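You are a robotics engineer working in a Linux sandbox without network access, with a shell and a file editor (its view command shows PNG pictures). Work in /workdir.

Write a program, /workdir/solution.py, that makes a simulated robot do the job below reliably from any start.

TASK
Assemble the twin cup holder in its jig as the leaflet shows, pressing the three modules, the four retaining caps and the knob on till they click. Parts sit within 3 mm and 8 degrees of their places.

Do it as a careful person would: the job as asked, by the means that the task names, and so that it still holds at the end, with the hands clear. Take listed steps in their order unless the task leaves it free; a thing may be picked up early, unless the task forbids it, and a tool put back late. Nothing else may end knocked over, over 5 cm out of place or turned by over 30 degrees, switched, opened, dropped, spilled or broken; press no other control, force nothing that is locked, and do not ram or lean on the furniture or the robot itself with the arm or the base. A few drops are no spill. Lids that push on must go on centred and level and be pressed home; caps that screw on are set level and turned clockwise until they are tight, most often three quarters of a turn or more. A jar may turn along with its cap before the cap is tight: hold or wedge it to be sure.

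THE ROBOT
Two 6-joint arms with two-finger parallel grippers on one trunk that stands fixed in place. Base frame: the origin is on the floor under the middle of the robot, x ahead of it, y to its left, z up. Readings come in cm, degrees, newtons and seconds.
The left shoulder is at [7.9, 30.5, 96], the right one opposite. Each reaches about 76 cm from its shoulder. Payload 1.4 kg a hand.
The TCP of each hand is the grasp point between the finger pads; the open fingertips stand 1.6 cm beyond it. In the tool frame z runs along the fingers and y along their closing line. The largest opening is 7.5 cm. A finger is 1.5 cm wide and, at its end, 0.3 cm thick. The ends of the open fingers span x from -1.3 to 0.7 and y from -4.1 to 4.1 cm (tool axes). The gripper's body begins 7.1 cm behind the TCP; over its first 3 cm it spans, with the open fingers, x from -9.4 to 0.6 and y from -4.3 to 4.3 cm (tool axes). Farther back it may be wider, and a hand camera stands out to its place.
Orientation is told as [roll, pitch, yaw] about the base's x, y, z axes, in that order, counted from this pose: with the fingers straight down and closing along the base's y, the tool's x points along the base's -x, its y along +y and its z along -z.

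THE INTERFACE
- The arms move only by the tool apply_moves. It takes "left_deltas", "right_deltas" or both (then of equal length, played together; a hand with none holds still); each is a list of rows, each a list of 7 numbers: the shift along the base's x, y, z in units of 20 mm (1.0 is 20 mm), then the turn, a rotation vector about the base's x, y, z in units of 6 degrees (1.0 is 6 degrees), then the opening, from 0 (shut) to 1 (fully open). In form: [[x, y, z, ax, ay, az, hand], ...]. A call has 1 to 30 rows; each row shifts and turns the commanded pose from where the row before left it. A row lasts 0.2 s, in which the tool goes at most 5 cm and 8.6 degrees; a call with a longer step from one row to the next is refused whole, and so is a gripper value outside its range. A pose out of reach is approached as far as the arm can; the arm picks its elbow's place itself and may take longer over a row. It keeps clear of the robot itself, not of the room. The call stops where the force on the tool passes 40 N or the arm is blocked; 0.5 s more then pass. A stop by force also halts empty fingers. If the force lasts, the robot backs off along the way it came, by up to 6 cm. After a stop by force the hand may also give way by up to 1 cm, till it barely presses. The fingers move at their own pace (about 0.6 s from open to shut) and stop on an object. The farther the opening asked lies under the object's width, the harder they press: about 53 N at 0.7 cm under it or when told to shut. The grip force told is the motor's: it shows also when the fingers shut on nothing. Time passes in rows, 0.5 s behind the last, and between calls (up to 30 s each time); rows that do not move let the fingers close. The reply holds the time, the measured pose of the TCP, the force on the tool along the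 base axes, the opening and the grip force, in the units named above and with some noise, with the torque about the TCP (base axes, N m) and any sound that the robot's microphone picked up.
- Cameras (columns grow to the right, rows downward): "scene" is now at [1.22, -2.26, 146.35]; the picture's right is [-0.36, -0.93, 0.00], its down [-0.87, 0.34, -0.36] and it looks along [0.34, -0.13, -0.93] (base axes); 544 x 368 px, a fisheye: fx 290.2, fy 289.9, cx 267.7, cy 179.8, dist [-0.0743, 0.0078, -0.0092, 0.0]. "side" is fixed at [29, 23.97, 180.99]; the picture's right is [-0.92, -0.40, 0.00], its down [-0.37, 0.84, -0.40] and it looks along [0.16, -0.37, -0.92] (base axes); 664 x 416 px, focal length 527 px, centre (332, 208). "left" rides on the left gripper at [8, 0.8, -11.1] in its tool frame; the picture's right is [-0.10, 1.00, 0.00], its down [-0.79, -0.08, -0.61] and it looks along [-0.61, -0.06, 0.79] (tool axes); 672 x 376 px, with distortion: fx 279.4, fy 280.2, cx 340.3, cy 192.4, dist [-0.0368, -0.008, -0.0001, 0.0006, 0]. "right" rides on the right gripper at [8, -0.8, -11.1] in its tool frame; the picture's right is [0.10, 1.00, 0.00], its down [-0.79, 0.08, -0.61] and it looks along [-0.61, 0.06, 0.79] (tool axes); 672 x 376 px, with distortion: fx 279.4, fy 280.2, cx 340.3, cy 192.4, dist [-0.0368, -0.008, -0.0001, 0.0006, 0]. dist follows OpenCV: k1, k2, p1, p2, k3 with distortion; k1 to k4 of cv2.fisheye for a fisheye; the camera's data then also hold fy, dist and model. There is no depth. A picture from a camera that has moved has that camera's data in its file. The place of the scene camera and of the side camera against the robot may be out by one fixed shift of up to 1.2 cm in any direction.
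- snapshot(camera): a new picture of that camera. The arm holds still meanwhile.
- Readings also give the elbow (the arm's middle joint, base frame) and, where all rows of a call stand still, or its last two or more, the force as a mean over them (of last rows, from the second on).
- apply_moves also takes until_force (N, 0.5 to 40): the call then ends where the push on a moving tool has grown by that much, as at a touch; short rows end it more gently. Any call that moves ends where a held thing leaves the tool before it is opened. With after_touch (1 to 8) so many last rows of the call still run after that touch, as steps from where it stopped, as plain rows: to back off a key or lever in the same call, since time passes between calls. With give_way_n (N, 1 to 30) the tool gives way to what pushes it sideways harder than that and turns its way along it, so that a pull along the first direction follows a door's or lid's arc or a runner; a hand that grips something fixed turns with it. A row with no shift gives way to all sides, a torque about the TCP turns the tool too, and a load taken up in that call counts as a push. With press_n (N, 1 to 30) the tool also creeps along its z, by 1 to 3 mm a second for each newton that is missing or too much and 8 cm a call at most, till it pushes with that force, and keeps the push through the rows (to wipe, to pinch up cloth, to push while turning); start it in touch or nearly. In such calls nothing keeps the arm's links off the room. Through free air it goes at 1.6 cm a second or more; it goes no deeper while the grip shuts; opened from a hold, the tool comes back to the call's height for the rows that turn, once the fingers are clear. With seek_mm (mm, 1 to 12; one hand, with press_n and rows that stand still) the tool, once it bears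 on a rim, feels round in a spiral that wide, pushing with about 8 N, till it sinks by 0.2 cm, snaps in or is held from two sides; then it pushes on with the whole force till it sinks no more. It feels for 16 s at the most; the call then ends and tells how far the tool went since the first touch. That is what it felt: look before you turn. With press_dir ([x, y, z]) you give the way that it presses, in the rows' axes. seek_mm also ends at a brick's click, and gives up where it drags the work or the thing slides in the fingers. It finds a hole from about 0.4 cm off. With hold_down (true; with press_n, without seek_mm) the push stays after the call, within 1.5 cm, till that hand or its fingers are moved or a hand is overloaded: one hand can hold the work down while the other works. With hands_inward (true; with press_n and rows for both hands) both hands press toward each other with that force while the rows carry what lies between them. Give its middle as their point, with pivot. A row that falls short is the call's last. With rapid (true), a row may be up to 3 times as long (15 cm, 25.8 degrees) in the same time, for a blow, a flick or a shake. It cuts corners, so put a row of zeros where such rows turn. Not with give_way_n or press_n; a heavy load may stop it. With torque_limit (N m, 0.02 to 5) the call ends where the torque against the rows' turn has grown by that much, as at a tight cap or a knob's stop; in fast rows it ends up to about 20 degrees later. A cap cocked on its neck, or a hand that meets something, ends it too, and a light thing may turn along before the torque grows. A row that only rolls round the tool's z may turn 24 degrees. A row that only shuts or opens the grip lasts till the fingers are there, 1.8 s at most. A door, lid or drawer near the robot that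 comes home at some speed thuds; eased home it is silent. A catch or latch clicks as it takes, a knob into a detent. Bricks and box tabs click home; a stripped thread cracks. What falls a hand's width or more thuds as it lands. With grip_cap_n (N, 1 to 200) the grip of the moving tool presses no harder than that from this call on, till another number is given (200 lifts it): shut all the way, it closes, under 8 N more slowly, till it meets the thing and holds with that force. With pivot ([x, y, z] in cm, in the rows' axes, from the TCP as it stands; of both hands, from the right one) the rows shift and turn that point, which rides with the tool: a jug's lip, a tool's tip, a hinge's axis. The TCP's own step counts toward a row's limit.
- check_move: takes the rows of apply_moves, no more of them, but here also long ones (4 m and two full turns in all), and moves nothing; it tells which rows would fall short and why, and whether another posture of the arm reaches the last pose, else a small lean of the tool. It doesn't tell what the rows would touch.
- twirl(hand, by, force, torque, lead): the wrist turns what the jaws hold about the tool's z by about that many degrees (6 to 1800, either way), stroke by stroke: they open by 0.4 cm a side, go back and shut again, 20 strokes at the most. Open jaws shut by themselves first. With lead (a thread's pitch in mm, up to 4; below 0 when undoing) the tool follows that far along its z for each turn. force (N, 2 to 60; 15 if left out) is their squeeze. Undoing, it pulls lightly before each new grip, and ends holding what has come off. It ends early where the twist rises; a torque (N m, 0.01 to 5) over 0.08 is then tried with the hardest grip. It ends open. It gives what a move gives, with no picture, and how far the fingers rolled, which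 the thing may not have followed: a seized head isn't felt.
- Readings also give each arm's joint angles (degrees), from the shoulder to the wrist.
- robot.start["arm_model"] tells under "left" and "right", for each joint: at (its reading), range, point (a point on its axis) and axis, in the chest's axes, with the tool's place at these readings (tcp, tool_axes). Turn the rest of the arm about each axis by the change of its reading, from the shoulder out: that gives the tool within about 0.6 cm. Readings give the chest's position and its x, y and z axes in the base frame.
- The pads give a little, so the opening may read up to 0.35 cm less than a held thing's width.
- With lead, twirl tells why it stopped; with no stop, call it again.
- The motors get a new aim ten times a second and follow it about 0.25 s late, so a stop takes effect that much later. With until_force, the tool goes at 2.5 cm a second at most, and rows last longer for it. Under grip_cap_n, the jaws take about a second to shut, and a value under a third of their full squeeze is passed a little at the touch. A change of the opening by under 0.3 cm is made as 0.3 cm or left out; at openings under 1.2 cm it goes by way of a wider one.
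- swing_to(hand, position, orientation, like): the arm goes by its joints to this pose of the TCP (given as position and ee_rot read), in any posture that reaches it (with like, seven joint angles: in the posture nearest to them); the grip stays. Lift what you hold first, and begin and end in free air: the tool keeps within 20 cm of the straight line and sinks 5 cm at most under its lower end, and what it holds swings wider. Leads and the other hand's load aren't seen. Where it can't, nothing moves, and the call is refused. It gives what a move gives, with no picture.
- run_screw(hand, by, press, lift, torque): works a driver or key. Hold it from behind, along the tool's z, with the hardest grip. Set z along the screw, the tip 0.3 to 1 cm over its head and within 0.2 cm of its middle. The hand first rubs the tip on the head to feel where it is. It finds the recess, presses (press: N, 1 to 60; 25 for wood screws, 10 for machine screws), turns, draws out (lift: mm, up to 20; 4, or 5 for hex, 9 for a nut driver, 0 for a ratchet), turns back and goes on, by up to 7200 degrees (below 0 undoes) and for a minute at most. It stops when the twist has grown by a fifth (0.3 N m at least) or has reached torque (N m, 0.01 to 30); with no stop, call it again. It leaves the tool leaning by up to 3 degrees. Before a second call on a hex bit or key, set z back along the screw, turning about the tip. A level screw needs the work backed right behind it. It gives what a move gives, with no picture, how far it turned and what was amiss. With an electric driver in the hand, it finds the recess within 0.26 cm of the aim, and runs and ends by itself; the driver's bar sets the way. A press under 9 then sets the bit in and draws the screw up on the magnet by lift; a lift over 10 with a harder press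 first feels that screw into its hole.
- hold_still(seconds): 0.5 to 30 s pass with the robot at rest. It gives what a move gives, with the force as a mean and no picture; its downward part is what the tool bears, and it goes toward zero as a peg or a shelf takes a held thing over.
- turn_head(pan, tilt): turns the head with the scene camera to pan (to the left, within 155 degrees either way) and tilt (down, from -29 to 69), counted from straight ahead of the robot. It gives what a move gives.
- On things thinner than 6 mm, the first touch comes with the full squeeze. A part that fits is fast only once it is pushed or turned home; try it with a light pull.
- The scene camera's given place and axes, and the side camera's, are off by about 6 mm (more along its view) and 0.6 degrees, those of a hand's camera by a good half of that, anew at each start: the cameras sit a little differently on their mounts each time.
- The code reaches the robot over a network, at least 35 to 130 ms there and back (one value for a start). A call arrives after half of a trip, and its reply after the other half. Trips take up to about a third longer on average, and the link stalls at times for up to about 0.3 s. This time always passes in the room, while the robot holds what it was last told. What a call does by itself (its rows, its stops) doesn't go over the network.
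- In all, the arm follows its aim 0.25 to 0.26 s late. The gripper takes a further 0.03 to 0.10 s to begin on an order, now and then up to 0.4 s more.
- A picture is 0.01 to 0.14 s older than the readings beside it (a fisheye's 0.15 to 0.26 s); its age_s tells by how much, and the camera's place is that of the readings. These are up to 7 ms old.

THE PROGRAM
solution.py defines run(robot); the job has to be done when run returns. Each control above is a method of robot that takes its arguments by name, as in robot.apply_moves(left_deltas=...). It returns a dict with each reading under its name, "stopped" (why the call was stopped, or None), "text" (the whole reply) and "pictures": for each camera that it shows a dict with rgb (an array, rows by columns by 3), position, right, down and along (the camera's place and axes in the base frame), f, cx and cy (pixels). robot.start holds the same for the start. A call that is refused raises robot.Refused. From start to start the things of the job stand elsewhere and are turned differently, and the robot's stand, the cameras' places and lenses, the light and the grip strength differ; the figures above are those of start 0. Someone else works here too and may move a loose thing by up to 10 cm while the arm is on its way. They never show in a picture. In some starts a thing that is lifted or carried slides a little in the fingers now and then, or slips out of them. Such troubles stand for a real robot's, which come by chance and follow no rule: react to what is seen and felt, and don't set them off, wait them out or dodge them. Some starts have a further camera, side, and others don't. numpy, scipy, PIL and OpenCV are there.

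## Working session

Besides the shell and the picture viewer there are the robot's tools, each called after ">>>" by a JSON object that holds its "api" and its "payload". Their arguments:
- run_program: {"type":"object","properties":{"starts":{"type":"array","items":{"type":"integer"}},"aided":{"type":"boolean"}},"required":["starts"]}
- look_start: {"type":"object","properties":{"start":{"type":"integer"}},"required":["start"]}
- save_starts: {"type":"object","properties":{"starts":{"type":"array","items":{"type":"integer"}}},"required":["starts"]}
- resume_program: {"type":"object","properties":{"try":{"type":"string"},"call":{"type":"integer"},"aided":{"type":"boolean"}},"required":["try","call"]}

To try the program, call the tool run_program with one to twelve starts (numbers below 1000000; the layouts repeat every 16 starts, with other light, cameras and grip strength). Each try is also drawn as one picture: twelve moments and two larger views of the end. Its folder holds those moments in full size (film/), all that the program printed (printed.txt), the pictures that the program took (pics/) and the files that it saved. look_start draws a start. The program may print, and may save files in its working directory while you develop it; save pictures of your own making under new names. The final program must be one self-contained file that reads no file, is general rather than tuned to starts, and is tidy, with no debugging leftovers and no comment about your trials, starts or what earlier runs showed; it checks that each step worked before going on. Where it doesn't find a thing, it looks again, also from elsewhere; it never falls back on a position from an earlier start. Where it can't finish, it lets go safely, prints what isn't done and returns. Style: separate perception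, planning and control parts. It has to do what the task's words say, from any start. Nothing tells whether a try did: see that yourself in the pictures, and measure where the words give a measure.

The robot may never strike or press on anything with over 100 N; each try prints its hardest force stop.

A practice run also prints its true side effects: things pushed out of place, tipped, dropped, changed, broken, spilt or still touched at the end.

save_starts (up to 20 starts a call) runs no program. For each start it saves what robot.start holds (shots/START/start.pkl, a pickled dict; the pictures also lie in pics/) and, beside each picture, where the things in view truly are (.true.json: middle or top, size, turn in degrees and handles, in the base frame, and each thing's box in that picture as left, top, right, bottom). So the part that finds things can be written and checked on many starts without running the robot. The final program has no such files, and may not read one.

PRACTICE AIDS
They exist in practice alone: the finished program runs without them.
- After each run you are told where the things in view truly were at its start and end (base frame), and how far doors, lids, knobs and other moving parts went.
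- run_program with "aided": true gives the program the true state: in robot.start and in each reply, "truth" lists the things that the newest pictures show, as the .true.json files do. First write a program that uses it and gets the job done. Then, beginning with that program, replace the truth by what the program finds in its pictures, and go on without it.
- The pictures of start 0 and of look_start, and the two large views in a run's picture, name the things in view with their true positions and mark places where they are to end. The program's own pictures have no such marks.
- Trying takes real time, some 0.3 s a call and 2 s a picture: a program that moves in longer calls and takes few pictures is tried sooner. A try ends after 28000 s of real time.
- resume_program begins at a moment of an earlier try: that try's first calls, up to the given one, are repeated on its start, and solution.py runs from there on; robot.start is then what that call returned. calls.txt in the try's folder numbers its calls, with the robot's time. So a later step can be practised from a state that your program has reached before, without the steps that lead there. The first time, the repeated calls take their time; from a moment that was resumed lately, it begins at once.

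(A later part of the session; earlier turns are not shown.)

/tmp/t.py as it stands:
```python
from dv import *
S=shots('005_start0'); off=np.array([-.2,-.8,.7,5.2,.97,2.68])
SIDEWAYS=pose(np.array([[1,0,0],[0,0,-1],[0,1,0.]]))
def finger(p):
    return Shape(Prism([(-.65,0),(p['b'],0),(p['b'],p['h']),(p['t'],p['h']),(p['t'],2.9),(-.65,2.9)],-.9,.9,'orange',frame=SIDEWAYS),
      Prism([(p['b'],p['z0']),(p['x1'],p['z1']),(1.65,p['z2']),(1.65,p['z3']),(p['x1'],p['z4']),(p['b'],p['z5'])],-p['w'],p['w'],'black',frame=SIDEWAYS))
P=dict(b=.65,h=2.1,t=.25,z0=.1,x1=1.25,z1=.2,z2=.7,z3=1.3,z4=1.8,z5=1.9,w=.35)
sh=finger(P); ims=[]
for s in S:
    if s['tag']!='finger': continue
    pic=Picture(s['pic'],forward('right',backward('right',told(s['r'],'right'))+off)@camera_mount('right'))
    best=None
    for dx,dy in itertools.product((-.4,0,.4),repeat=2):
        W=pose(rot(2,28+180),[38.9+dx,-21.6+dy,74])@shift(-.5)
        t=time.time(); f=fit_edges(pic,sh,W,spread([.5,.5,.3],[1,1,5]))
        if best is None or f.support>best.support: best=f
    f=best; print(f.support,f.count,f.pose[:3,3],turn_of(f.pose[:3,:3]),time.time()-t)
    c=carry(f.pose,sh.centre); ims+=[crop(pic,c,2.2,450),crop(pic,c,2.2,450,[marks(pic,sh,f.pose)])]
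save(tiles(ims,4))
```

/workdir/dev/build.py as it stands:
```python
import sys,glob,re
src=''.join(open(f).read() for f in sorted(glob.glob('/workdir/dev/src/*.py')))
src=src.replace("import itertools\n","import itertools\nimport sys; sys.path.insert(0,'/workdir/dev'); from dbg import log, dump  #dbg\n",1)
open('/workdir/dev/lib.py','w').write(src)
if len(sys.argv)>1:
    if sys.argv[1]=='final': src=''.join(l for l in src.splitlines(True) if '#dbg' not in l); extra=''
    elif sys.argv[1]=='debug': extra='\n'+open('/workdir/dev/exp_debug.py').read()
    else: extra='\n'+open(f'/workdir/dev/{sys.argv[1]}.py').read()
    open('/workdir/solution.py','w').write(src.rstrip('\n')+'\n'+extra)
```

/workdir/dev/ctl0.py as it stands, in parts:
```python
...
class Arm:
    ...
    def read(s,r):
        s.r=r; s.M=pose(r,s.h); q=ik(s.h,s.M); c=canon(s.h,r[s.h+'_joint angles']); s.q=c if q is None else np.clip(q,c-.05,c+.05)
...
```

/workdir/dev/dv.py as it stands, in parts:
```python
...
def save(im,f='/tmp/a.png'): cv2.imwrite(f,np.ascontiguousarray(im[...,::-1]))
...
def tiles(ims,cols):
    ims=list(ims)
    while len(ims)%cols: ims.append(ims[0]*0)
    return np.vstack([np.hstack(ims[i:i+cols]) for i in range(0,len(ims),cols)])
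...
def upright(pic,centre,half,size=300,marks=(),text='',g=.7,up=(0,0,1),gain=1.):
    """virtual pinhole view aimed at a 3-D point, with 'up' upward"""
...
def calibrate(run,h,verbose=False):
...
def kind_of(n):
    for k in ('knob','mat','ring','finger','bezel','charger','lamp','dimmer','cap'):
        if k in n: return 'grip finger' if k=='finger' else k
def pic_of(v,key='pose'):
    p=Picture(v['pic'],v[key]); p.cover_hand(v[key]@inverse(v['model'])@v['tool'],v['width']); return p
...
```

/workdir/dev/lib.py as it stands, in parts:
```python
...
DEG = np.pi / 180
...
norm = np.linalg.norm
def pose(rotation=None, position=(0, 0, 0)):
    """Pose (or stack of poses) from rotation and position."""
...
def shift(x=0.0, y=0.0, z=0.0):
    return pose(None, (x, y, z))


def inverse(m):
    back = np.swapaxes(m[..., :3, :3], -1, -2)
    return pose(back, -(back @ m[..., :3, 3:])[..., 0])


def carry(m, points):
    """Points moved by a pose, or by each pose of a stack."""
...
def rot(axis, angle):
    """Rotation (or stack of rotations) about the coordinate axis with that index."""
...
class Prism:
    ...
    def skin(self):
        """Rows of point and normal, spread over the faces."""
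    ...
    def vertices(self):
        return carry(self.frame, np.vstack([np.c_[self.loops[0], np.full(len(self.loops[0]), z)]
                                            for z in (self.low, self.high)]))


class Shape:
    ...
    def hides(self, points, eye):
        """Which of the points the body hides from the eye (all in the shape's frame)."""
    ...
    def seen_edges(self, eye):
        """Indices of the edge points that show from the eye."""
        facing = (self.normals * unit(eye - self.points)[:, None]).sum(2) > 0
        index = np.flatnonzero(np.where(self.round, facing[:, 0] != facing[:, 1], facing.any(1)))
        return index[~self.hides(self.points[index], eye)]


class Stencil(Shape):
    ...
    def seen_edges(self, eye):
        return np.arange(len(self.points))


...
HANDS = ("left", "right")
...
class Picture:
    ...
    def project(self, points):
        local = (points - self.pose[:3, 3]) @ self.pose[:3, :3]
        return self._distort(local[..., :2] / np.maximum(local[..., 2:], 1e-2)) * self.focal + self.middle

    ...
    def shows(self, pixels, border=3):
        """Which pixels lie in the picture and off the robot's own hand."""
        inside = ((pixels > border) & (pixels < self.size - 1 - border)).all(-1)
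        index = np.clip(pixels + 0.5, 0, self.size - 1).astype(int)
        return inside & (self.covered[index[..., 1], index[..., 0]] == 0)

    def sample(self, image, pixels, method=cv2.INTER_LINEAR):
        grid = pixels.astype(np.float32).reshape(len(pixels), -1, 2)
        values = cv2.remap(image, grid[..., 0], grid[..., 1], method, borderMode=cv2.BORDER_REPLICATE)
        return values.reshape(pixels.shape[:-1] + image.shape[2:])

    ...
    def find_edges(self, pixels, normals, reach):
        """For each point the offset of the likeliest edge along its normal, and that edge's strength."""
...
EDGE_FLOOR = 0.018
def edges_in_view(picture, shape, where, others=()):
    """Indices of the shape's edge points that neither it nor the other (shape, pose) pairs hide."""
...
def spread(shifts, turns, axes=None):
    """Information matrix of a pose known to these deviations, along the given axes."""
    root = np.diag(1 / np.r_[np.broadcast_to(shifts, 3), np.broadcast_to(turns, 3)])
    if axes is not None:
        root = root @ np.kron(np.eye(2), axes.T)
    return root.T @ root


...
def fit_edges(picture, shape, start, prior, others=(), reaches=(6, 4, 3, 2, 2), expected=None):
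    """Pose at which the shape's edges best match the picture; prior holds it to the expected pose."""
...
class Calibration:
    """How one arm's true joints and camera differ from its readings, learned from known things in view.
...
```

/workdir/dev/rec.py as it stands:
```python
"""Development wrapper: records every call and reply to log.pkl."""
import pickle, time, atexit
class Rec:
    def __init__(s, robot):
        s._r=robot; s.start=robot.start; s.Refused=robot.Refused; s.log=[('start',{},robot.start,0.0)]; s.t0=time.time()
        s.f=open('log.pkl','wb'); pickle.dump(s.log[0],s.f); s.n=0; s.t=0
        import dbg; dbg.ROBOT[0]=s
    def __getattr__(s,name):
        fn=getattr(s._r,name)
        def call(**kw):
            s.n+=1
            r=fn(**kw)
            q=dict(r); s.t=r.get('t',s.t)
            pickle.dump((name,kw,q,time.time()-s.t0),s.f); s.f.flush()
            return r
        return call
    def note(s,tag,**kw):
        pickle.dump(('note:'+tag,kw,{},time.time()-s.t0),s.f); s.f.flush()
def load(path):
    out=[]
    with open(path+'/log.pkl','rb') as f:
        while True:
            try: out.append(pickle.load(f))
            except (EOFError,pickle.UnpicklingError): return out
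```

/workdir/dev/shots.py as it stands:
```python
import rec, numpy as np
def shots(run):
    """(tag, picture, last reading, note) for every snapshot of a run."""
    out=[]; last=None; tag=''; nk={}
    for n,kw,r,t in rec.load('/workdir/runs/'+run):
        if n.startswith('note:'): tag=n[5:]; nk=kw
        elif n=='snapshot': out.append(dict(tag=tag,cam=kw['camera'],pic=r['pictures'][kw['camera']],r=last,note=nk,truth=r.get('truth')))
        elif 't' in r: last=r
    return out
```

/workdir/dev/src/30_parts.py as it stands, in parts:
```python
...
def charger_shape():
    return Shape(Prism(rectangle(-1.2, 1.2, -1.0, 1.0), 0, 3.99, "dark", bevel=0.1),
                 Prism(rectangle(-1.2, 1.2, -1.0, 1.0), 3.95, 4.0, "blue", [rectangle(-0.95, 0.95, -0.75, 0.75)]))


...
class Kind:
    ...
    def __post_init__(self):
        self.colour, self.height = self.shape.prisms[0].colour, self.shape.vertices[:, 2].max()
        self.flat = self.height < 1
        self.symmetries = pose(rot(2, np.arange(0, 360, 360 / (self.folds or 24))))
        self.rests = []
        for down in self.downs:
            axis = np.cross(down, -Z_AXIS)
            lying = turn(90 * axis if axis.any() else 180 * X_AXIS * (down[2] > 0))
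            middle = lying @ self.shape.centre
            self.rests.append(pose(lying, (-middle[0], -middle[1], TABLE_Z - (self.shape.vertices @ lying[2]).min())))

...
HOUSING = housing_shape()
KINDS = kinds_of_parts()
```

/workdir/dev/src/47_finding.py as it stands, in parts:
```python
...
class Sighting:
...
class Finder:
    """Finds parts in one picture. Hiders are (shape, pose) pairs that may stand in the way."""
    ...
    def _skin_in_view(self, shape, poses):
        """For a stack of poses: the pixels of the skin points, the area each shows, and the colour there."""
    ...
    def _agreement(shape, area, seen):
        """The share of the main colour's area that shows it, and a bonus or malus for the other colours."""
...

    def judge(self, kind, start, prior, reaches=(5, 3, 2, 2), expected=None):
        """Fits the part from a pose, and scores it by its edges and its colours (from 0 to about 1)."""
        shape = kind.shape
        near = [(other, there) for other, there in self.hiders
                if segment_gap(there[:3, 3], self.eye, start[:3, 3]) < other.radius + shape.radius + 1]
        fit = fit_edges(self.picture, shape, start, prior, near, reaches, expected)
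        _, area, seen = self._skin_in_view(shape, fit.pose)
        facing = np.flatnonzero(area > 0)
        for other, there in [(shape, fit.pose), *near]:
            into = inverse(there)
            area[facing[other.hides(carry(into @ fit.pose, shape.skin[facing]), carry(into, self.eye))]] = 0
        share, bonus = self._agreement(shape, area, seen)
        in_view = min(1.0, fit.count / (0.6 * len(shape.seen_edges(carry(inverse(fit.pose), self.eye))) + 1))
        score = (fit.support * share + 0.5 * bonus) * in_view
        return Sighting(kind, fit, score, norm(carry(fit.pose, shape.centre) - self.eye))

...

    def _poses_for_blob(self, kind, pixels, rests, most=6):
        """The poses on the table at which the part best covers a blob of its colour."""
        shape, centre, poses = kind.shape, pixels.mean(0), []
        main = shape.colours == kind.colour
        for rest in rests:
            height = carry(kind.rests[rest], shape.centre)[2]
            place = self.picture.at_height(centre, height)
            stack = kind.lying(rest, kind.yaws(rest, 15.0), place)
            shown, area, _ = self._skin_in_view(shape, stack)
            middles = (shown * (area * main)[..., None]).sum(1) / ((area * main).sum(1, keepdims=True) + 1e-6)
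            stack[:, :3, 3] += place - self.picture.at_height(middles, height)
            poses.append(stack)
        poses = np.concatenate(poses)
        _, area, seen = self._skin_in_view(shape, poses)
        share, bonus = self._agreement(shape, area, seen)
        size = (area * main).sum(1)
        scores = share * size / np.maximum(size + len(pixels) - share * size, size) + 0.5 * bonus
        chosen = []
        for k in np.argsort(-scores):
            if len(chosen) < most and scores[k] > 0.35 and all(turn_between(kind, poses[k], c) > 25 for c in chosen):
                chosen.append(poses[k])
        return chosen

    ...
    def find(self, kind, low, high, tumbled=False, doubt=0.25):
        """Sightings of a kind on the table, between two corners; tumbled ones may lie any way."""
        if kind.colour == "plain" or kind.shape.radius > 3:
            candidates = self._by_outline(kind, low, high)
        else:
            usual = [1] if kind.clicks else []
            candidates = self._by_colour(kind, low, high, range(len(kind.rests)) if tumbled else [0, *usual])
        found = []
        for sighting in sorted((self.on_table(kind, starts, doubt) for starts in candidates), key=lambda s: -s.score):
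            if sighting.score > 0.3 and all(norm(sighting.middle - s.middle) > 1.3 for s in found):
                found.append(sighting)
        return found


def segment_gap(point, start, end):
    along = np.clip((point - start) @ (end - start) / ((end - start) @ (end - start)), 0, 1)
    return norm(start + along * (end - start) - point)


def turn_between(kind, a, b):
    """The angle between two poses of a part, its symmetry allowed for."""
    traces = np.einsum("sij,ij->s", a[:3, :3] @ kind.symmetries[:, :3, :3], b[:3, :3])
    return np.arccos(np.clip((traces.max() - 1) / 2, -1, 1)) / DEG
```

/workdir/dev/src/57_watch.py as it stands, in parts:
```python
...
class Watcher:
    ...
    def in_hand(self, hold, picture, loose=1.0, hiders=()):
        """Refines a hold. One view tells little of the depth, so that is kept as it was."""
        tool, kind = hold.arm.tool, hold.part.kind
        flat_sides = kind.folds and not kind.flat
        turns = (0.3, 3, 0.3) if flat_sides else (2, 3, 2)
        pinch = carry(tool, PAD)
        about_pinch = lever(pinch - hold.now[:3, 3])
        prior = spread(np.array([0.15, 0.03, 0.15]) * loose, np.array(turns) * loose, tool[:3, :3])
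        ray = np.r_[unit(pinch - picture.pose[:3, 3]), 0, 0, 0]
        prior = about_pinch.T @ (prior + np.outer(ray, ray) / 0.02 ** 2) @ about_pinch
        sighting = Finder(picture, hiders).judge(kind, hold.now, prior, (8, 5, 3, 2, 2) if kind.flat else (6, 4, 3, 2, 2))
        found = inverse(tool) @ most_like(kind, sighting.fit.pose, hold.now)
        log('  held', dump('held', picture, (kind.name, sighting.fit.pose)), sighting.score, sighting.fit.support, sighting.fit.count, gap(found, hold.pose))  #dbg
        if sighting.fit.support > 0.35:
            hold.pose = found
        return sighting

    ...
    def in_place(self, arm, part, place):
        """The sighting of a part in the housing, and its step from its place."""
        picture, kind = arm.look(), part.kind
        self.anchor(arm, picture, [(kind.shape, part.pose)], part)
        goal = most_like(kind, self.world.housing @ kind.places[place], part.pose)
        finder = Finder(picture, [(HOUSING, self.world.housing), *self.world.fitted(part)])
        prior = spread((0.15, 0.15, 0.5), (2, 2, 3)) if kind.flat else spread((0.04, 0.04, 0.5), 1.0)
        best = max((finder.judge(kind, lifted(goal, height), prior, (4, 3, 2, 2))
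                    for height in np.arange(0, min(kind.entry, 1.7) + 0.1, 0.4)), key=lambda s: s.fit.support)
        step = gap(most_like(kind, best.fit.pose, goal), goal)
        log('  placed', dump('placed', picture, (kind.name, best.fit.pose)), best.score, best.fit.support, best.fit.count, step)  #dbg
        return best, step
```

View /tmp/a.png

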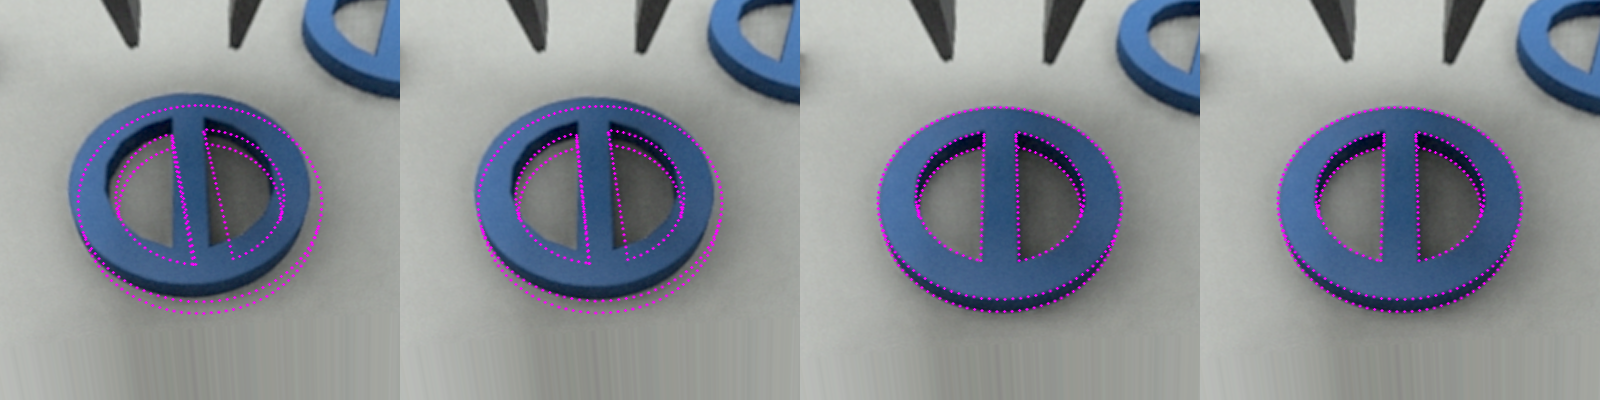

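```bash
cd /workdir/dev; python - <<'E'
from dv import *
import lib
for run in ('008_start1','008_start2','008_start6'):
    for h in HANDS:
        for d in (3,.1):
            lib.Calibration.DOUBT[:2]=d
            cal,S,H,start=calibrate(run,h)
            print(run,h,d,len(cal.views),'base',cal.values[:3],'off',cal.values[9:15])
E
cat exp_data.py | head -70
```

```text
008_start1 left 3 12 base [ 0.49 -1.01  0.41] off [-1.5  -0.73 -0.4   1.62  2.85 -0.96]
008_start1 left 0.1 12 base [ 0.36 -0.72  0.72] off [-1.64  0.05 -0.27  1.22  2.85 -0.89]
008_start1 right 3 25 base [-1.63 -0.04  0.55] off [-0.86 -1.05  0.05 -1.82 -1.62  3.7 ]
008_start1 right 0.1 25 base [-1.38 -0.07  0.41] off [-0.75 -1.89  0.57 -1.66 -1.64  3.6 ]
008_start2 left 3 13 base [ 1.34 -1.97 -0.15] off [-0.66 -1.01 -1.25  4.27  2.49 -0.73]
008_start2 left 0.1 13 base [ 0.75 -1.22  0.61] off [-0.94  1.92 -2.8   4.    2.56 -0.63]
008_start2 right 3 22 base [-0.97 -1.44  0.37] off [-1.06 -1.35  0.39 -1.84  1.76  2.31]
008_start2 right 0.1 22 base [-0.86 -1.14 -0.02] off [-1.32 -2.12  0.28 -1.17  1.75  2.48]
008_start6 left 3 11 base [-2.51 -1.73  0.2 ] off [ 1.02 -1.34 -0.63 -2.53  0.28 -1.33]
008_start6 left 0.1 11 base [-0.65 -0.45 -0.48] off [-1.23 -4.02  1.48 -2.25  0.66  0.15]
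008_start6 right 3 24 base [-1.26 -1.67  0.41] off [ 0.39 -0.85 -0.28 -2.01  1.31 -0.41]
008_start6 right 0.1 24 base [-1.12 -1.42  0.16] off [ 0.16 -1.72 -0.14 -1.66  1.31 -0.26]
import sys,time,pickle; sys.path.insert(0,'/workdir/dev'); import rec
np.set_printoptions(precision=2,suppress=True,linewidth=170)
HIST=[]
class XArm(Arm):
    def follow(s,targets,rest=1):
        q0=s.q; l0=backward(s.hand,s.aim)-s.q; Arm.follow(s,targets,rest); HIST.append((s.hand,q0,targets[-1],s.q,backward(s.hand,s.aim),len(targets),rest,l0))
def okq(q,m=3): return np.isfinite(q).all() and (q>JOINT_LOW+m).all() and (q<JOINT_HIGH-m).all() and q[2]>28
def run(robot):
    robot=rec.Rec(robot); t0=time.time(); rng=np.random.default_rng(1)
    arms={h:XArm(robot,h) for h in HANDS}; H=None; first={}
    for h,a in arms.items():
        p=Picture(robot.start['pictures'][h]); a.place(p); p.cover_hand(a.tool,a.width)
        F=search_outline(p,HOUSING,(25,-55),(80,40),HOUSING_TOP+np.array([-2,0,2]),np.arange(-110,-69,4),.3)
        f=max((fit_housing(p,w,1.5) for v,w in F[:2]),key=lambda f:f.support); first[h]=(p,f)
    good=[f for p,f in first.values() if f.support>.7]
    H=pose(rot(2,np.mean([heading(f.pose) for f in good])),np.r_[np.mean([f.pose[:2,3] for f in good],0),HOUSING_TOP])
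    for h,a in arms.items():
        p,f=first[h]
        if f.support>.7:
            for k in range(2): a.calibration.views=[]; a.calibration.learn(a.q,a.trend,p,f,H)
        a.take_over()
    robot.note('H',H=H)
    def goto(a,T,rest=1):
        q=a.calibration.readings(T)
        if not okq(q): return False
        a.glide([q],rest); return True
    def shot(a,tag,doubt):
        robot.note(tag,q=a.q,trend=a.trend,tool=a.tool,width=a.width); p=a.look(); f=fit_housing(p,H,doubt)
        if f.support>.7 and f.count>200: a.calibration.learn(a.q,a.trend,p,f,H)
        open('fits.txt','a').write(f'{a.hand} {tag} {f.support:.2f} {f.count} {gap(f.pose,H)}\n')
    def park(a): a.grip=0.; goto(a,pose(attitude(0,0),(26,33*SIDE[a.hand],99)))
    for a in arms.values(): park(a)
    for h,a in arms.items():
        ys=(-5,12,30) if h=='left' else (-8,-24,-40)
        for x,y,lean,z in [(42,y,12,96) for y in ys]+[(58,y,28,95) for y in ys[::-1]]:
            if goto(a,pose(attitude(0,lean),(x,y,z))): shot(a,'survey',1.5)
        n=0; a.grip=4.
        for k in range(4000):
            T=pose(attitude(rng.uniform(-110,110),rng.uniform(-10,35),rng.uniform(-8,8)),carry(H,[rng.uniform(-9,9),rng.uniform(-5,5),rng.uniform(7,10)]))
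            if okq(a.calibration.readings(T)):
                goto(a,T); shot(a,'house',.5); n+=1
                if n>=(12 if h=='right' else 8): break
        if h=='right':
            T=pose(attitude(0,15),(48,-22,89)); goto(a,T,2); robot.note('steps')
            for sg in (1,-1):
                a.follow([a.q+sg*1.0],2)
                for st in (.05,.05,.1,.1,.2,.2,.4):
                    q0=a.q; aim=backward(h,a.aim)+sg*st; a._send(a._rows([forward(h,aim)]*2)); open('fits.txt','a').write(f'step {sg*st} {a.q-q0} lag {aim-a.q}\n')
            for k in range(10): a.follow([a.q+rng.normal(0,.3,6)],1)
        tr=robot.start['truth']; done=set()
        for t in sorted(tr,key=lambda t:t['name']):
            c=np.array(t['centre']); side='left' if c[1]>0 else 'right'
            if side!=h or t['name'] in done or 'finger' in t['name']: continue
            done.add(t['name']); n=0
            for k in range(300):
                T=pose(attitude(rng.uniform(-70,70),rng.uniform(0,40)),c*[1,1,0]+[0,0,88]); 
                T[:3,3]-=T[:3,2]*[6,6,0]
                if okq(a.calibration.readings(T)) and T[1,3]>-44 and T[0,3]<64:
                    goto(a,T); shot(a,t['name'],.5); n+=1
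                    if n>=2: break
        goto(a,pose(attitude(0,15),(44,20*SIDE[h],96))); park(a)
        print(h,a.calibration.values[:21])
    pickle.dump(HIST,open('hist.pkl','wb')); print('time',time.time()-t0,t0)
```

```bash
cd /workdir/dev; python - <<'E'
import pickle
D=pickle.load(open('d008.pkl','rb'))
print(type(D), D.keys() if hasattr(D,'keys') else len(D))
k=list(D)[0]; v=D[k]; print(k,type(v), v.keys() if hasattr(v,'keys') else len(v))
x=v if not isinstance(v,(list,tuple)) else v[0]
def d(x,n=0):
    if isinstance(x,dict): return {k:(d(v,n+1) if n<1 else type(v).__name__) for k,v in x.items()}
    if isinstance(x,(list,tuple)): return [len(x),d(x[0],n) if x else None]
    return type(x).__name__
print(d(v))
L=pickle.load(open('lay.pkl','rb')); print(L[1])
E
cat t.py; cat shots.py
```

```text
<class 'dict'> dict_keys([(1, 'left'), (1, 'right'), (2, 'left'), (2, 'right'), (6, 'left'), (6, 'right')])
(1, 'left') <class 'tuple'> 4
[4, [14, {'tag': 'str', 'pic': {'position': 'ndarray', 'right': 'ndarray', 'down': 'ndarray', 'along': 'ndarray', 'f': 'float', 'cx': 'float', 'cy': 'float', 'fy': 'float', 'dist': 'ndarray', 'model': 'str', 'age_s': 'float', 'rgb': 'ndarray'}, 'pose': 'ndarray', 'model': 'ndarray', 'ok': 'bool', 'tool': 'ndarray', 'width': 'float', 'q': 'ndarray', 'trend': 'ndarray'}]]
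(array([[ 3.48994967e-02,  9.99390827e-01,  0.00000000e+00,
         4.96000000e+01],
       [-9.99390827e-01,  3.48994967e-02,  0.00000000e+00,
        -6.50000000e+00],
       [ 0.00000000e+00,  0.00000000e+00,  1.00000000e+00,
         8.04000000e+01],
       [ 0.00000000e+00,  0.00000000e+00,  0.00000000e+00,
         1.00000000e+00]]), [('mat', [52.7, 19.7, 74.4], -85.0, [7.1, 7.1, 0.9]), ('ring', [68.5, 12.0, 74.4], -90.0, [8.7, 8.7, 0.8]), ('mat', [42.3, 11.9, 74.4], 90.0, [7.1, 7.1, 0.9]), ('ring', [65.6, -27.3, 74.4], 68.0, [8.7, 8.7, 0.8]), ('finger', [41.3, -2.7, 75.4], -108.0, [2.3, 1.8, 2.9]), ('finger', [35.4, -4.4, 75.4], -163.0, [2.3, 1.8, 2.9]), ('finger', [75.5, 7.9, 75.4], -80.0, [2.3, 1.8, 2.9]), ('finger', [69.3, 23.7, 75.4], 29.0, [2.3, 1.8, 2.9]), ('finger', [35.2, 23.7, 75.4], 108.0, [2.3, 1.8, 2.9]), ('finger', [60.9, 25.9, 75.4], -124.0, [2.3, 1.8, 2.9]), ('bezel', [66.3, -7.3, 74.4], -96.0, [23.2, 11.8, 0.8]), ('charger', [37.8, -21.5, 75.0], -143.0, [2.4, 2.0, 4.0]), ('lamp', [41.8, -7.8, 74.7], -59.0, [1.4, 2.0, 2.9]), ('dimmer', [49.6, -25.7, 74.9], 59.0, [1.8, 1.8, 4.6]), ('knob', [52.4, -37.9, 74.7], -86.0, [2.1, 2.1, 1.5]), ('cap', [44.6, -26.1, 74.6], 121.0, [1.6, 1.6, 1.2])])
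from dv import *
K=KINDS['grip finger']; S=K.shape
i=np.abs(S.tangents[:,1])>.9; print(np.unique(S.points[i][:,[0,2]].round(2),axis=0,return_counts=True))
for run in ('013_start0','013_start10'):
    L=rec.load('/workdir/runs/'+run); H=[kw['H'] for n,kw,r,t in L if n=='note:H'][0]; out=[]
    for n,kw,r,t in L:
        if n=='snapshot': tr=r['truth']
        if n=='note:fit':
            w=kw['bodies'][0][1]
            if kw['what']=='hover': w=H@inverse(kw['bodies'][1][1])@w
            c=carry(w,S.centre); T=min((x for x in tr if 'finger' in x['name']),key=lambda x:norm(np.array(x['centre'])-c),default=None)
            if T: out.append(f"{kw['what'][:4]} {c-T['centre']} z{T['centre'][2]}")
    print(run,' | '.join(out[:14]))
import rec, numpy as np
def shots(run):
    """(tag, picture, last reading, note) for every snapshot of a run."""
    out=[]; last=None; tag=''; nk={}
    for n,kw,r,t in rec.load('/workdir/runs/'+run):
        if n.startswith('note:'): tag=n[5:]; nk=kw
        elif n=='snapshot': out.append(dict(tag=tag,cam=kw['camera'],pic=r['pictures'][kw['camera']],r=last,note=nk,truth=r.get('truth')))
        elif 't' in r: last=r
    return out
```

```bash
cd /workdir/dev; python - <<'E'
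import re
p='src/47_finding.py'; s=open(p).read()
old=s[s.index("    def judge("):s.index("    def _poses_for_blob")]
new='''    def _in_the_way(self, shape, where):
        return [(other, there) for other, there in self.hiders
                if segment_gap(there[:3, 3], self.eye, where[:3, 3]) < other.radius + shape.radius + 1]

    def _bare_skin(self, shape, where):
        """As _skin_in_view for one pose, but without what the body itself or others hide."""
        pixels, area, seen = self._skin_in_view(shape, where)
        for other, there in [(shape, where), *self._in_the_way(shape, where)]:
            facing, into = np.flatnonzero(area > 0), inverse(there)
            area[facing[other.hides(carry(into @ where, shape.skin[facing]), carry(into, self.eye))]] = 0
        return pixels, area, seen

    def judge(self, kind, start, prior, reach=0.3, expected=None):
        """Fits the part from a pose that is off by about reach, and scores it by its edges and colours (0 to 1)."""
        shape = kind.shape
        distance = norm(carry(start, shape.centre) - self.eye)
        first = np.clip(reach * self.picture.focal[0] / distance, 3, 12)
        reaches = (*np.rint(np.geomspace(first, 2, 3 + int(first > 5) + int(first > 8))), 2)
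        fit = fit_edges(self.picture, shape, start, prior, self._in_the_way(shape, start), reaches, expected)
        share, bonus = self._agreement(shape, *self._bare_skin(shape, fit.pose)[1:])
        in_view = min(1.0, fit.count / (0.6 * len(shape.seen_edges(carry(inverse(fit.pose), self.eye))) + 1))
        return Sighting(kind, fit, (fit.support * share + 0.5 * bonus) * in_view, distance)

    def top_mark(self, kind, where):
        """How many pixels speak for a module's top mark being where that pose has it, less those against."""
        picture, shape = self.picture, kind.shape
        body = shape.prisms[0]
        outline = cv2.convexHull(np.float32(picture.project(carry(where, body.vertices()))))

        def on_body(pixels):
            return np.array([cv2.pointPolygonTest(outline, tuple(p), False) > 0 for p in pixels.tolist()], bool)

        pixels, area, _ = self._bare_skin(shape, where)
        tint = picture.sample(picture.tone, pixels) + 10
        tint /= tint.sum(1, keepdims=True)
        own, mark = (np.flatnonzero((area > 0) & (same == (shape.colours == kind.colour))) for same in (True, False))
        if not len(own):
            return 0.0
        mark = mark[on_body(pixels[mark])]
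        total = area[mark] @ ((norm(tint[mark] - np.median(tint[own], 0), axis=1) > 0.06) - 0.4)
        index = edges_in_view(picture, shape, where, self._in_the_way(shape, where))
        index = index[shape.points[index, 2] > body.high + 0.1]
        if len(index):
            pixels, normals = picture.normals(carry(where, shape.points[index]), shape.tangents[index] @ where[:3, :3].T)
            offsets, strength = picture.find_edges(pixels, normals, 2)
            total += 2 * (((np.abs(offsets) < 1.2) & (strength > EDGE_FLOOR)) - 0.5).sum()
        return total

    def on_table(self, kind, starts, doubt=0.25, reach=0.4):
        """The best fit among poses on the table, with its margin over those that lie another way."""
        prior = spread((1, 1, doubt), (0.7, 0.7, 12))
        found = sorted((self.judge(kind, start, prior, reach) for start in starts), key=lambda s: -s.score)
        best = found[0]
        if kind.module:
            both = [best, self.judge(kind, end_for_end(kind, best.fit.pose), prior, 0.1)]
            lead = self.top_mark(kind, both[0].fit.pose) - self.top_mark(kind, both[1].fit.pose)
            both[int(lead < 0)].score, both[int(lead < 0)].margin = max(s.score for s in both), abs(lead) / 50
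            return both[int(lead < 0)]
        unlike = [s for s in found if turn_between(kind, s.fit.pose, best.fit.pose) > 25]
        best.margin = best.score - unlike[0].score if unlike else 1.0
        return best

'''
s=s.replace(old,new)
s=s.replace("usual = [1] if kind.clicks else []","usual = [1] if kind.module else []")
s=s.replace('''def turn_between(''','''def end_for_end(kind, where):
    """The pose in which a module's body fills the same space the other way up."""
    axis = int(abs(where[2, 1]) > abs(where[2, 0]))
    return where @ shift(z=kind.shape.prisms[0].high) @ pose(rot(axis, 180))


def turn_between(''')
open(p,'w').write(s)
p='src/30_parts.py'; s=open(p).read()
s=s.replace("        self.flat = self.height < 1\n","        self.flat, self.module = self.height < 1, bool(self.clicks and self.folds)\n")
open(p,'w').write(s)
p='src/57_watch.py'; s=open(p).read()
s=s.replace("prior, (8, 5, 3, 2, 2) if kind.flat else (6, 4, 3, 2, 2))","prior, (0.4 if kind.flat else 0.25) * max(loose, 1))")
s=s.replace("prior, (4, 3, 2, 2))","prior, 0.2)")
open(p,'w').write(s)
E
python build.py; cat > t.py <<'E'
from dv import *
D=pickle.load(open('d008.pkl','rb')); LAY=pickle.load(open('lay.pkl','rb'))
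ims=[]
for (st,h),(V,H,*_) in D.items():
    for k,c,yaw,size in LAY[st][1]:
        K=KINDS[kind_of(k)]
        if not K.module: continue
        line=f'{st} {h} {k} {yaw}:'
        for v in V:
            p=pic_of(v); c=np.array(c)
            if not p.shows(p.project(c),15): continue
            f=Finder(p,[(HOUSING,H)]); S=f.find(K,c[:2]-4,c[:2]+4)
            if S:
                s=S[0]; z=s.fit.pose[:3,2]; line+=f' {np.arctan2(z[1],z[0])/DEG:.0f}' if abs(z[2])<.5 else ' UP'
                line+=f'({s.score:.1f},{s.margin:.2f})'
            else: line+=' -'
        print(line)
E
python t.py
```

```text
1 left charger -143.0: 125(0.7,1.16) 128(0.7,2.56) 132(0.6,1.28) 126(0.7,3.69) 128(0.7,0.83) 127(0.7,0.19) -70(0.5,0.53)
1 left lamp -59.0: -166(0.7,0.04) -166(0.6,0.22) -167(0.8,0.56) - -
1 left dimmer 59.0: 147(0.4,0.07) - - - 141(0.3,0.00) - - -
1 right charger -143.0: -54(0.7,0.68) -54(0.7,0.62) -54(0.7,0.34) -54(0.8,0.60) -55(0.8,0.50) 120(0.4,3.00) 126(0.5,0.16)
1 right lamp -59.0: -167(0.9,0.49) -167(0.8,0.53) -168(0.8,0.50) -166(0.7,0.94) -167(0.8,0.63) -167(0.7,0.37) -166(0.7,0.30) -166(0.8,0.27) -168(0.8,0.78) -167(0.8,0.43) -167(0.8,0.15) -167(0.8,0.09) -168(0.9,0.08)
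1 right dimmer 59.0: 59(0.6,0.94) 60(0.7,0.47) 58(0.6,0.66) 57(0.5,0.65) 58(0.6,0.88) 58(0.5,1.00) 59(0.6,0.70) -120(0.4,0.04) 59(0.7,0.48) 58(0.7,0.76) 58(0.7,0.59) 59(0.6,0.92) 57(0.7,0.76) 58(0.7,1.01) 58(0.6,1.21) 59(0.5,1.01) 60(0.8,0.87) 57(0.6,1.11) 57(0.6,0.75) 59(0.6,0.95)
2 left charger 168.0: 76(0.8,2.16) -92(0.4,0.26) 80(0.7,0.11) 71(0.6,1.34) -92(0.4,0.01) -89(0.4,0.20)
2 left lamp -146.0: -146(0.8,0.01) -150(0.8,0.08) -150(0.8,0.01) -150(0.8,0.01) 35(0.8,0.05) 33(0.8,0.07) -
2 left dimmer -59.0: -59(0.6,0.68) -60(0.6,0.15) -59(0.6,0.45) - -60(0.6,0.23) -59(0.6,0.30) -59(0.6,1.02) - -
2 right charger 168.0: 84(0.5,0.35) - 78(0.7,1.26) 78(0.7,0.11) 77(0.7,0.08) -102(0.4,0.93) 68(0.7,0.61) 77(0.7,1.09)
2 right lamp -146.0: 37(0.8,0.14) 35(0.7,0.19) -171(0.4,0.00) 34(0.8,0.04) 35(0.8,0.03) -147(0.9,0.00) 33(0.7,0.11) 32(0.7,0.12) 34(0.8,0.37) 33(0.9,0.44) 34(0.8,0.28) 34(0.8,0.33) 34(0.8,0.03) 34(0.9,0.61)
2 right dimmer -59.0: -59(0.8,0.53) -59(0.6,0.86) -61(0.6,0.72) -60(0.7,0.79) 118(0.3,0.19) -59(0.7,0.22) -60(0.7,0.14) -59(0.8,0.53) -61(0.5,0.75) -61(0.4,0.44) -60(0.8,1.25) -60(0.6,0.40) -63(0.5,0.39) -59(0.8,1.03) - -60(0.7,0.04)
6 left charger 28.0: -62(0.7,1.60) -61(0.7,1.31) -60(0.6,1.36)
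6 left lamp 120.0: -59(0.7,0.02) -59(0.7,0.12) -58(0.7,0.09) -60(0.7,0.06) -59(0.7,0.11) -59(0.7,0.25) -59(0.7,0.05) -
6 left dimmer -135.0: -134(0.6,0.25) -133(0.7,0.41) -169(0.6,0.10) -136(0.6,0.49) -133(0.7,0.50) -158(0.6,0.38) -
6 right charger 28.0: 119(0.7,0.44) 109(0.3,0.18) UP(0.6,5.10) - 119(0.8,0.73) 119(0.6,0.43) -62(0.7,0.47) -62(0.4,0.24) 119(0.7,0.22) 119(0.8,0.42) 117(0.7,0.47) -41(0.3,0.21)
6 right lamp 120.0: UP(0.5,0.61) -59(0.7,0.60) -59(0.8,0.45) -59(0.8,0.27) -59(0.8,0.26) -60(0.7,0.28) 121(0.8,0.04) 122(0.8,0.02) -60(0.8,0.47) -60(0.7,0.63) -60(0.7,0.71) -59(0.8,0.49) -60(0.7,0.66)
6 right dimmer -135.0: -138(0.7,0.66) -135(0.7,0.57) -137(0.6,0.69) -135(0.6,0.62) -136(0.5,0.80) -135(0.7,0.78) -135(0.7,0.71) -135(0.8,0.68) -136(0.8,0.64) -135(0.7,0.62) -137(0.5,1.43) -124(0.5,0.62) -131(0.6,0.68) -134(0.5,0.66) -135(0.8,0.66) -136(0.8,0.67)
```

```bash
cd /workdir/dev; cat > t.py <<'E'
from dv import *
D=pickle.load(open('d008.pkl','rb')); LAY=pickle.load(open('lay.pkl','rb'))
ims=[]
for (st,h),(V,H,*_) in D.items():
    for k,c,yaw,size in LAY[st][1]:
        K=KINDS[kind_of(k)]
        if k!='charger': continue
        n=0
        for v in V:
            p=pic_of(v); c=np.array(c)
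            if not p.shows(p.project(c),15): continue
            f=Finder(p,[(HOUSING,H)]); S=f.find(K,c[:2]-4,c[:2]+4)
            if S and S[0].score>.62 and n<4:
                s=S[0]; z=s.fit.pose[:3,2]; n+=1
                ims.append(upright(p,s.middle,3.2,250,[(carry(s.fit.pose,[[0,0,4.]]),(255,0,0))],f'{st}{h[0]} {np.arctan2(z[1],z[0])/DEG:.0f} {f.top_mark(K,s.fit.pose):.0f} {f.top_mark(K,end_for_end(K,s.fit.pose)):.0f}',g=.5))
save(tiles(ims,6))
E
python t.py
```

```text
(no output)
```

View /tmp/a.png

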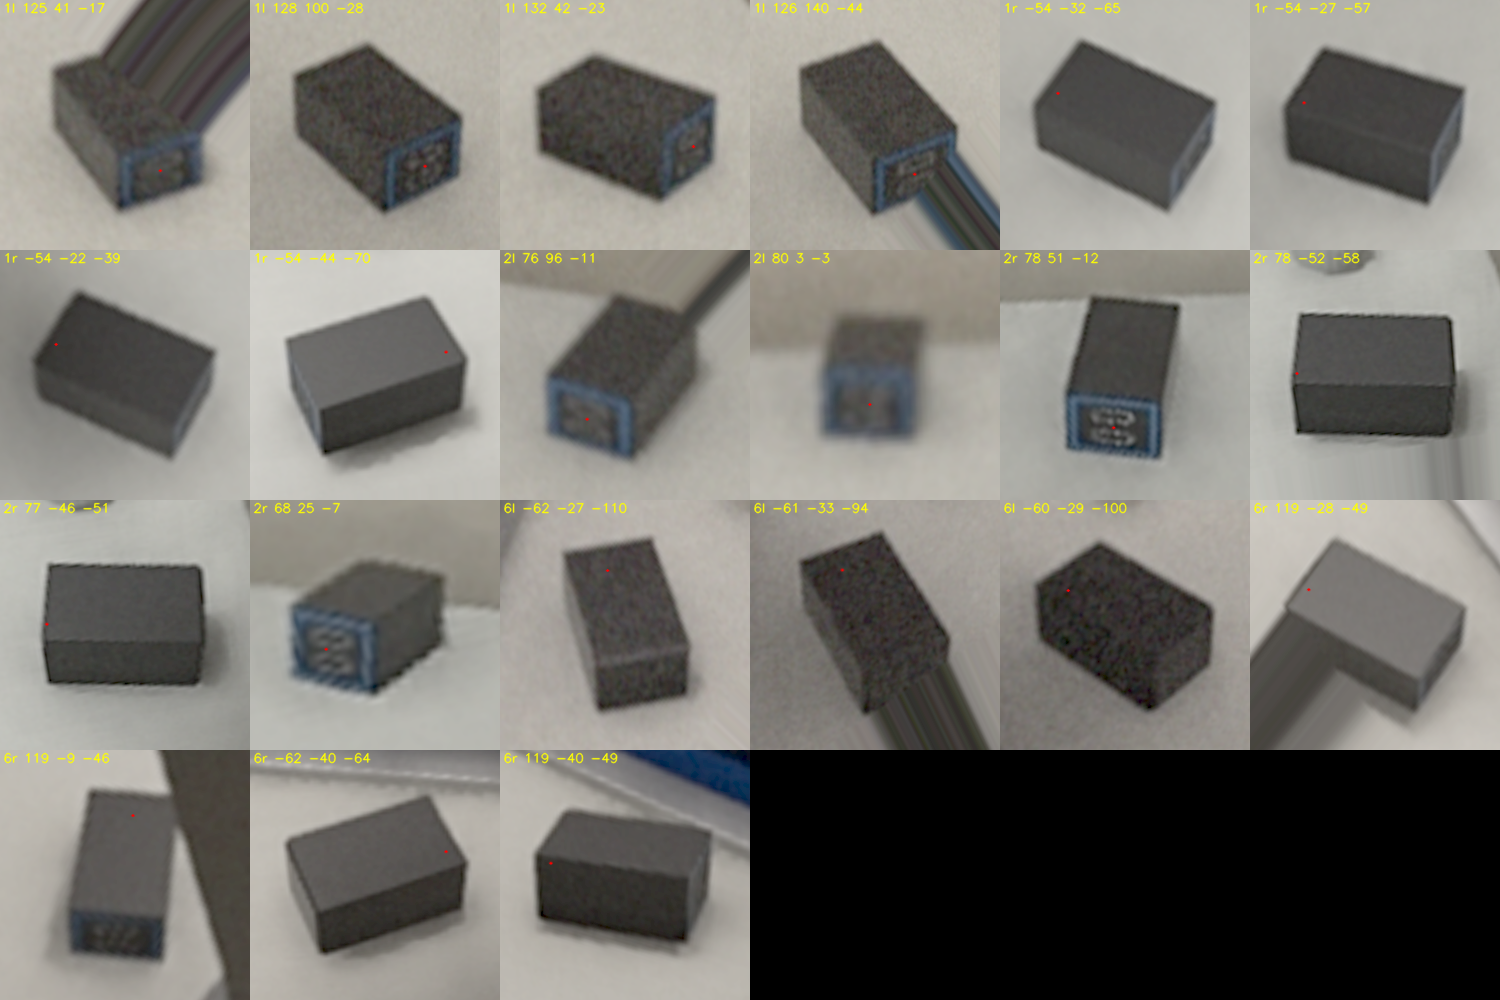

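```bash
cd /workdir/dev; sed -i 's/Prism(rectangle(-1.2, 1.2, -1.0, 1.0), 3.95, 4.0, "blue"/Prism(rectangle(-1.16, 1.16, -0.96, 0.96), 3.95, 4.0, "blue"/' src/30_parts.py; python build.py; cat > t.py <<'E'
from dv import *
D=pickle.load(open('d008.pkl','rb')); LAY=pickle.load(open('lay.pkl','rb'))
TRUE={(1,'charger'):126,(2,'charger'):77,(6,'charger'):-61,(1,'lamp'):-167,(2,'lamp'):34,(6,'lamp'):-59}
def m(f,K,w):
    px,area,_=f._bare_skin(K.shape,w); t=f.picture.sample(f.picture.tone,px)+10; b=(t[:,2]-t[:,0])/t.sum(1); own=K.shape.colours==K.colour
    a=area*~own
    return f'{100*(a@b/a.sum()-(area*own)@b/(area*own).sum()):.1f}/{a.sum():.0f}' if a.sum()>3 else '.'
for (st,h),(V,H,*_) in D.items():
    for k,c,yaw,size in LAY[st][1]:
        K=KINDS[kind_of(k)]
        if (st,k) not in TRUE: continue
        T=[];F=[]
        for v in V:
            p=pic_of(v); c=np.array(c)
            if not p.shows(p.project(c),15): continue
            f=Finder(p,[(HOUSING,H)]); S=f.find(K,c[:2]-4,c[:2]+4)
            if S and S[0].score>.58:
                w=S[0].fit.pose; z=w[:3,2]; w2=f.judge(K,end_for_end(K,w),spread((1,1,.25),(.7,.7,12)),.1).fit.pose
                if np.cos(np.arctan2(z[1],z[0])-TRUE[st,k]*DEG)<0: w,w2=w2,w
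                T.append(m(f,K,w)); F.append(m(f,K,w2))
        print(st,h,k,'T',*[x for x in T if x!='.'],'  F',*[x for x in F if x!='.'])
E
python t.py
```

```text
1 left charger T 7.8/231 12.0/198 8.9/114 15.1/234 8.6/100 5.5/60 8.5/55   F
1 left lamp T 17.4/27 19.6/29   F -7.1/23 -6.0/27
1 right charger T 3.5/60 3.6/50 2.2/29 3.0/42 2.8/58   F
1 right lamp T 14.2/32 12.9/28 13.9/26 14.5/50 15.9/33 14.7/19 14.6/16 14.4/14 15.5/42 14.2/23 13.6/15 18.3/39 18.8/40   F -3.0/27 -3.6/24 -5.8/23 -1.3/43 -3.7/30 -5.1/18 -8.1/14 -7.7/12 -4.3/34 -6.5/20 -7.8/12 -5.7/32 -5.7/33
2 left charger T 4.5/80   F
2 left lamp T 12.3/8 9.4/7 9.0/4 9.2/4 11.5/5 10.6/4   F -8.8/8 -7.5/7 -4.9/4 -6.2/4 -6.1/5 -3.7/4
2 right charger T 2.9/103 12.8/113 9.2/58 10.1/77   F
2 right lamp T 16.8/11 14.8/9 12.5/6 12.6/4 15.6/7 10.4/6 9.5/7 19.1/18 19.7/32 16.0/13 17.9/16 22.0/31   F -7.5/12 -7.7/10 -7.0/7 -6.0/5 -7.7/8 -7.7/7 -7.7/8 -6.8/20 -6.7/41 -7.2/15 -7.2/16 -4.9/31
6 left charger T   F -0.3/186 0.2/116 -0.5/131
6 left lamp T 12.4/7 13.4/9 10.5/4 13.7/9 12.2/6 14.1/14 12.6/8   F -9.7/8 -9.0/10 -7.6/5 -8.5/11 -8.9/7 -8.4/16 -8.8/9
6 right charger T 1.2/42 9.1/131 4.0/84 0.4/79 2.9/53 5.9/121 4.4/118   F -0.1/39
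6 right lamp T 17.5/29 13.0/27 15.4/13 15.3/12 16.7/20 18.1/38 20.1/38 17.4/23 15.9/32 18.0/33 19.1/28 17.1/32   F -5.0/31 -1.0/28 -7.6/14 -8.5/14 -7.8/23 -7.8/41 -7.0/40 -7.1/24 -5.4/32 -6.4/40 -6.4/33 -3.3/35
```

```bash
cd /workdir/dev; awk '$1>=347 && $1<=367' ../runs/015_start10/out.txt | grep -v TEXT | cut -c1-120; python - <<'E'
from dv import *
L=rec.load('/workdir/runs/015_start10')
for n,kw,r,t in L:
    if n.startswith('note') or r.get('t') is None or not 349<r['t']<368: continue
    rows=np.array(kw.get('right_deltas',[[0]*7]))
    d=[it for it in r.get('truth',[]) if 'cap' in it['name']]
    print(r['t'],len(rows),r['right_position'],r['right_ee_rot'],r['right_joint angles'],r['right_wrist_force'],[(x['centre']) for x in d])
E
python vf.py 015_start10:68,69,71,73,87+015_start0:4,6,7 3 1 330
```

```text
347   anchor #66 .83 517 [-.07 .16 -.04 .02 .25 .21]
347   placed #67 .84 .86 425 [-.07 -.05 -.00 -.20 -.25 .00]
347 plan cap right lean 40 40 cost 5.63 place 0 .00 pad [.00 .00 .75] cpu .09
352   locate cap #68 .85 1.00 [.77 -.32 .29 -.52 -.32 .00]
355     trim [1.06 -.41 -1.07 .00] [.21 1.20 -.47 -.16 -.81 -.10]
356     trim [.00 .00 -.93 .60] [.05 -.08 -.04 .14 -.29 .52]
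357     trim [.00 -.00 -.82 .00] [.06 .01 -.05 .05 -.06 -.02]
358     trim [.00 -.00 -.94 .00] [-.00 .00 -.01 -.01 -.06 .01]
359     trim [.00 -.00 -.87 .00] [.01 -.00 -.00 -.00 -.05 -.00]
361     trim [-.00 .00 -2.11 .64] [.15 .01 .30 -.12 -.73 .63]
362     trim [-.00 -.00 -1.69 .00] [.12 -.01 .04 .05 -.67 -.06]
364  at [-.52 -.50 -.62 .18 .74 -.37]
365  grip 1.44 1.60 [-.50 -.23 -.60 .07 1.00 -.15]
367   held #69 .43 .43 51 [.05 .01 -.31 -.87 13.03 .75]
352.1 23 [59.75, -54.65, 81.03] [4.0, -41.2, -67.1] [-20.0, 58.8, 0.0, 61.3, 26.3, 115.7, 37.7] [-7.3, 4.0, 1.0] [[60.7, -55.3, 74.6]]
353.9 6 [60.76, -54.9, 79.01] [3.6, -42.3, -66.7] [-19.6, 63.1, 0.0, 58.2, 24.4, 116.7, 37.3] [-9.2, 4.7, 2.5] [[60.7, -55.3, 74.6]]
354.9 2 [60.67, -54.87, 78.17] [2.5, -42.4, -66.3] [-19.4, 64.3, 0.0, 57.7, 24.2, 117.5, 37.4] [-7.3, 2.2, 1.6] [[60.7, -55.3, 74.6]]
355.9 2 [60.62, -54.92, 78.26] [1.8, -42.6, -65.5] [-19.3, 64.2, 0.0, 57.7, 24.4, 117.8, 36.9] [-3.8, 0.7, 0.0] [[60.7, -55.3, 74.6]]
356.8 2 [60.63, -54.87, 78.28] [1.8, -42.6, -65.5] [-19.3, 64.2, 0.0, 57.6, 24.4, 117.9, 36.9] [-3.2, 1.1, -0.1] [[60.7, -55.3, 74.6]]
357.8 2 [60.63, -54.89, 78.29] [1.7, -42.7, -65.5] [-19.3, 64.2, 0.0, 57.6, 24.4, 117.9, 36.9] [-3.4, 2.0, -0.9] [[60.7, -55.3, 74.6]]
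358.8 2 [60.63, -54.9, 78.3] [1.7, -42.7, -65.5] [-19.3, 64.2, 0.0, 57.6, 24.4, 118.0, 36.9] [-3.2, 0.9, -0.9] [[60.7, -55.3, 74.6]]
360.3 5 [60.75, -54.79, 78.09] [4.1, -41.8, -66.9] [-19.7, 63.9, 0.0, 58.7, 23.3, 116.1, 37.5] [8.8, -0.8, -1.1] [[60.7, -55.3, 74.6]]
361.3 2 [60.55, -54.82, 77.97] [2.8, -42.2, -65.8] [-19.5, 63.9, 0.0, 59.0, 23.2, 116.8, 36.9] [-2.2, 1.6, -0.7] [[60.7, -55.3, 74.6]]
362.2 2 [60.47, -54.84, 78.01] [2.3, -42.5, -65.8] [-19.4, 63.9, 0.0, 59.0, 23.2, 117.5, 36.9] [-4.3, 2.7, -0.8] [[60.7, -55.3, 74.6]]
364.2 7 [60.8, -54.85, 76.87] [4.8, -42.2, -67.6] [-19.7, 64.9, 0.0, 59.9, 20.6, 116.2, 37.8] [-1.3, 1.2, 3.4] [[60.8, -55.2, 74.6]]
365.2 1 [60.76, -55.12, 76.85] [5.2, -42.2, -68.1] [-20.0, 64.9, 0.0, 59.9, 20.3, 116.0, 37.8] [-1.0, 1.8, 3.5] [[61.3, -55.2, 74.6]]
367.1 7 [60.78, -54.88, 80.66] [4.9, -42.0, -67.8] [-19.8, 61.3, 0.0, 57.9, 26.3, 115.9, 37.8] [0.0, -0.6, -3.0] [[61.2, -55.1, 78.1]]
```

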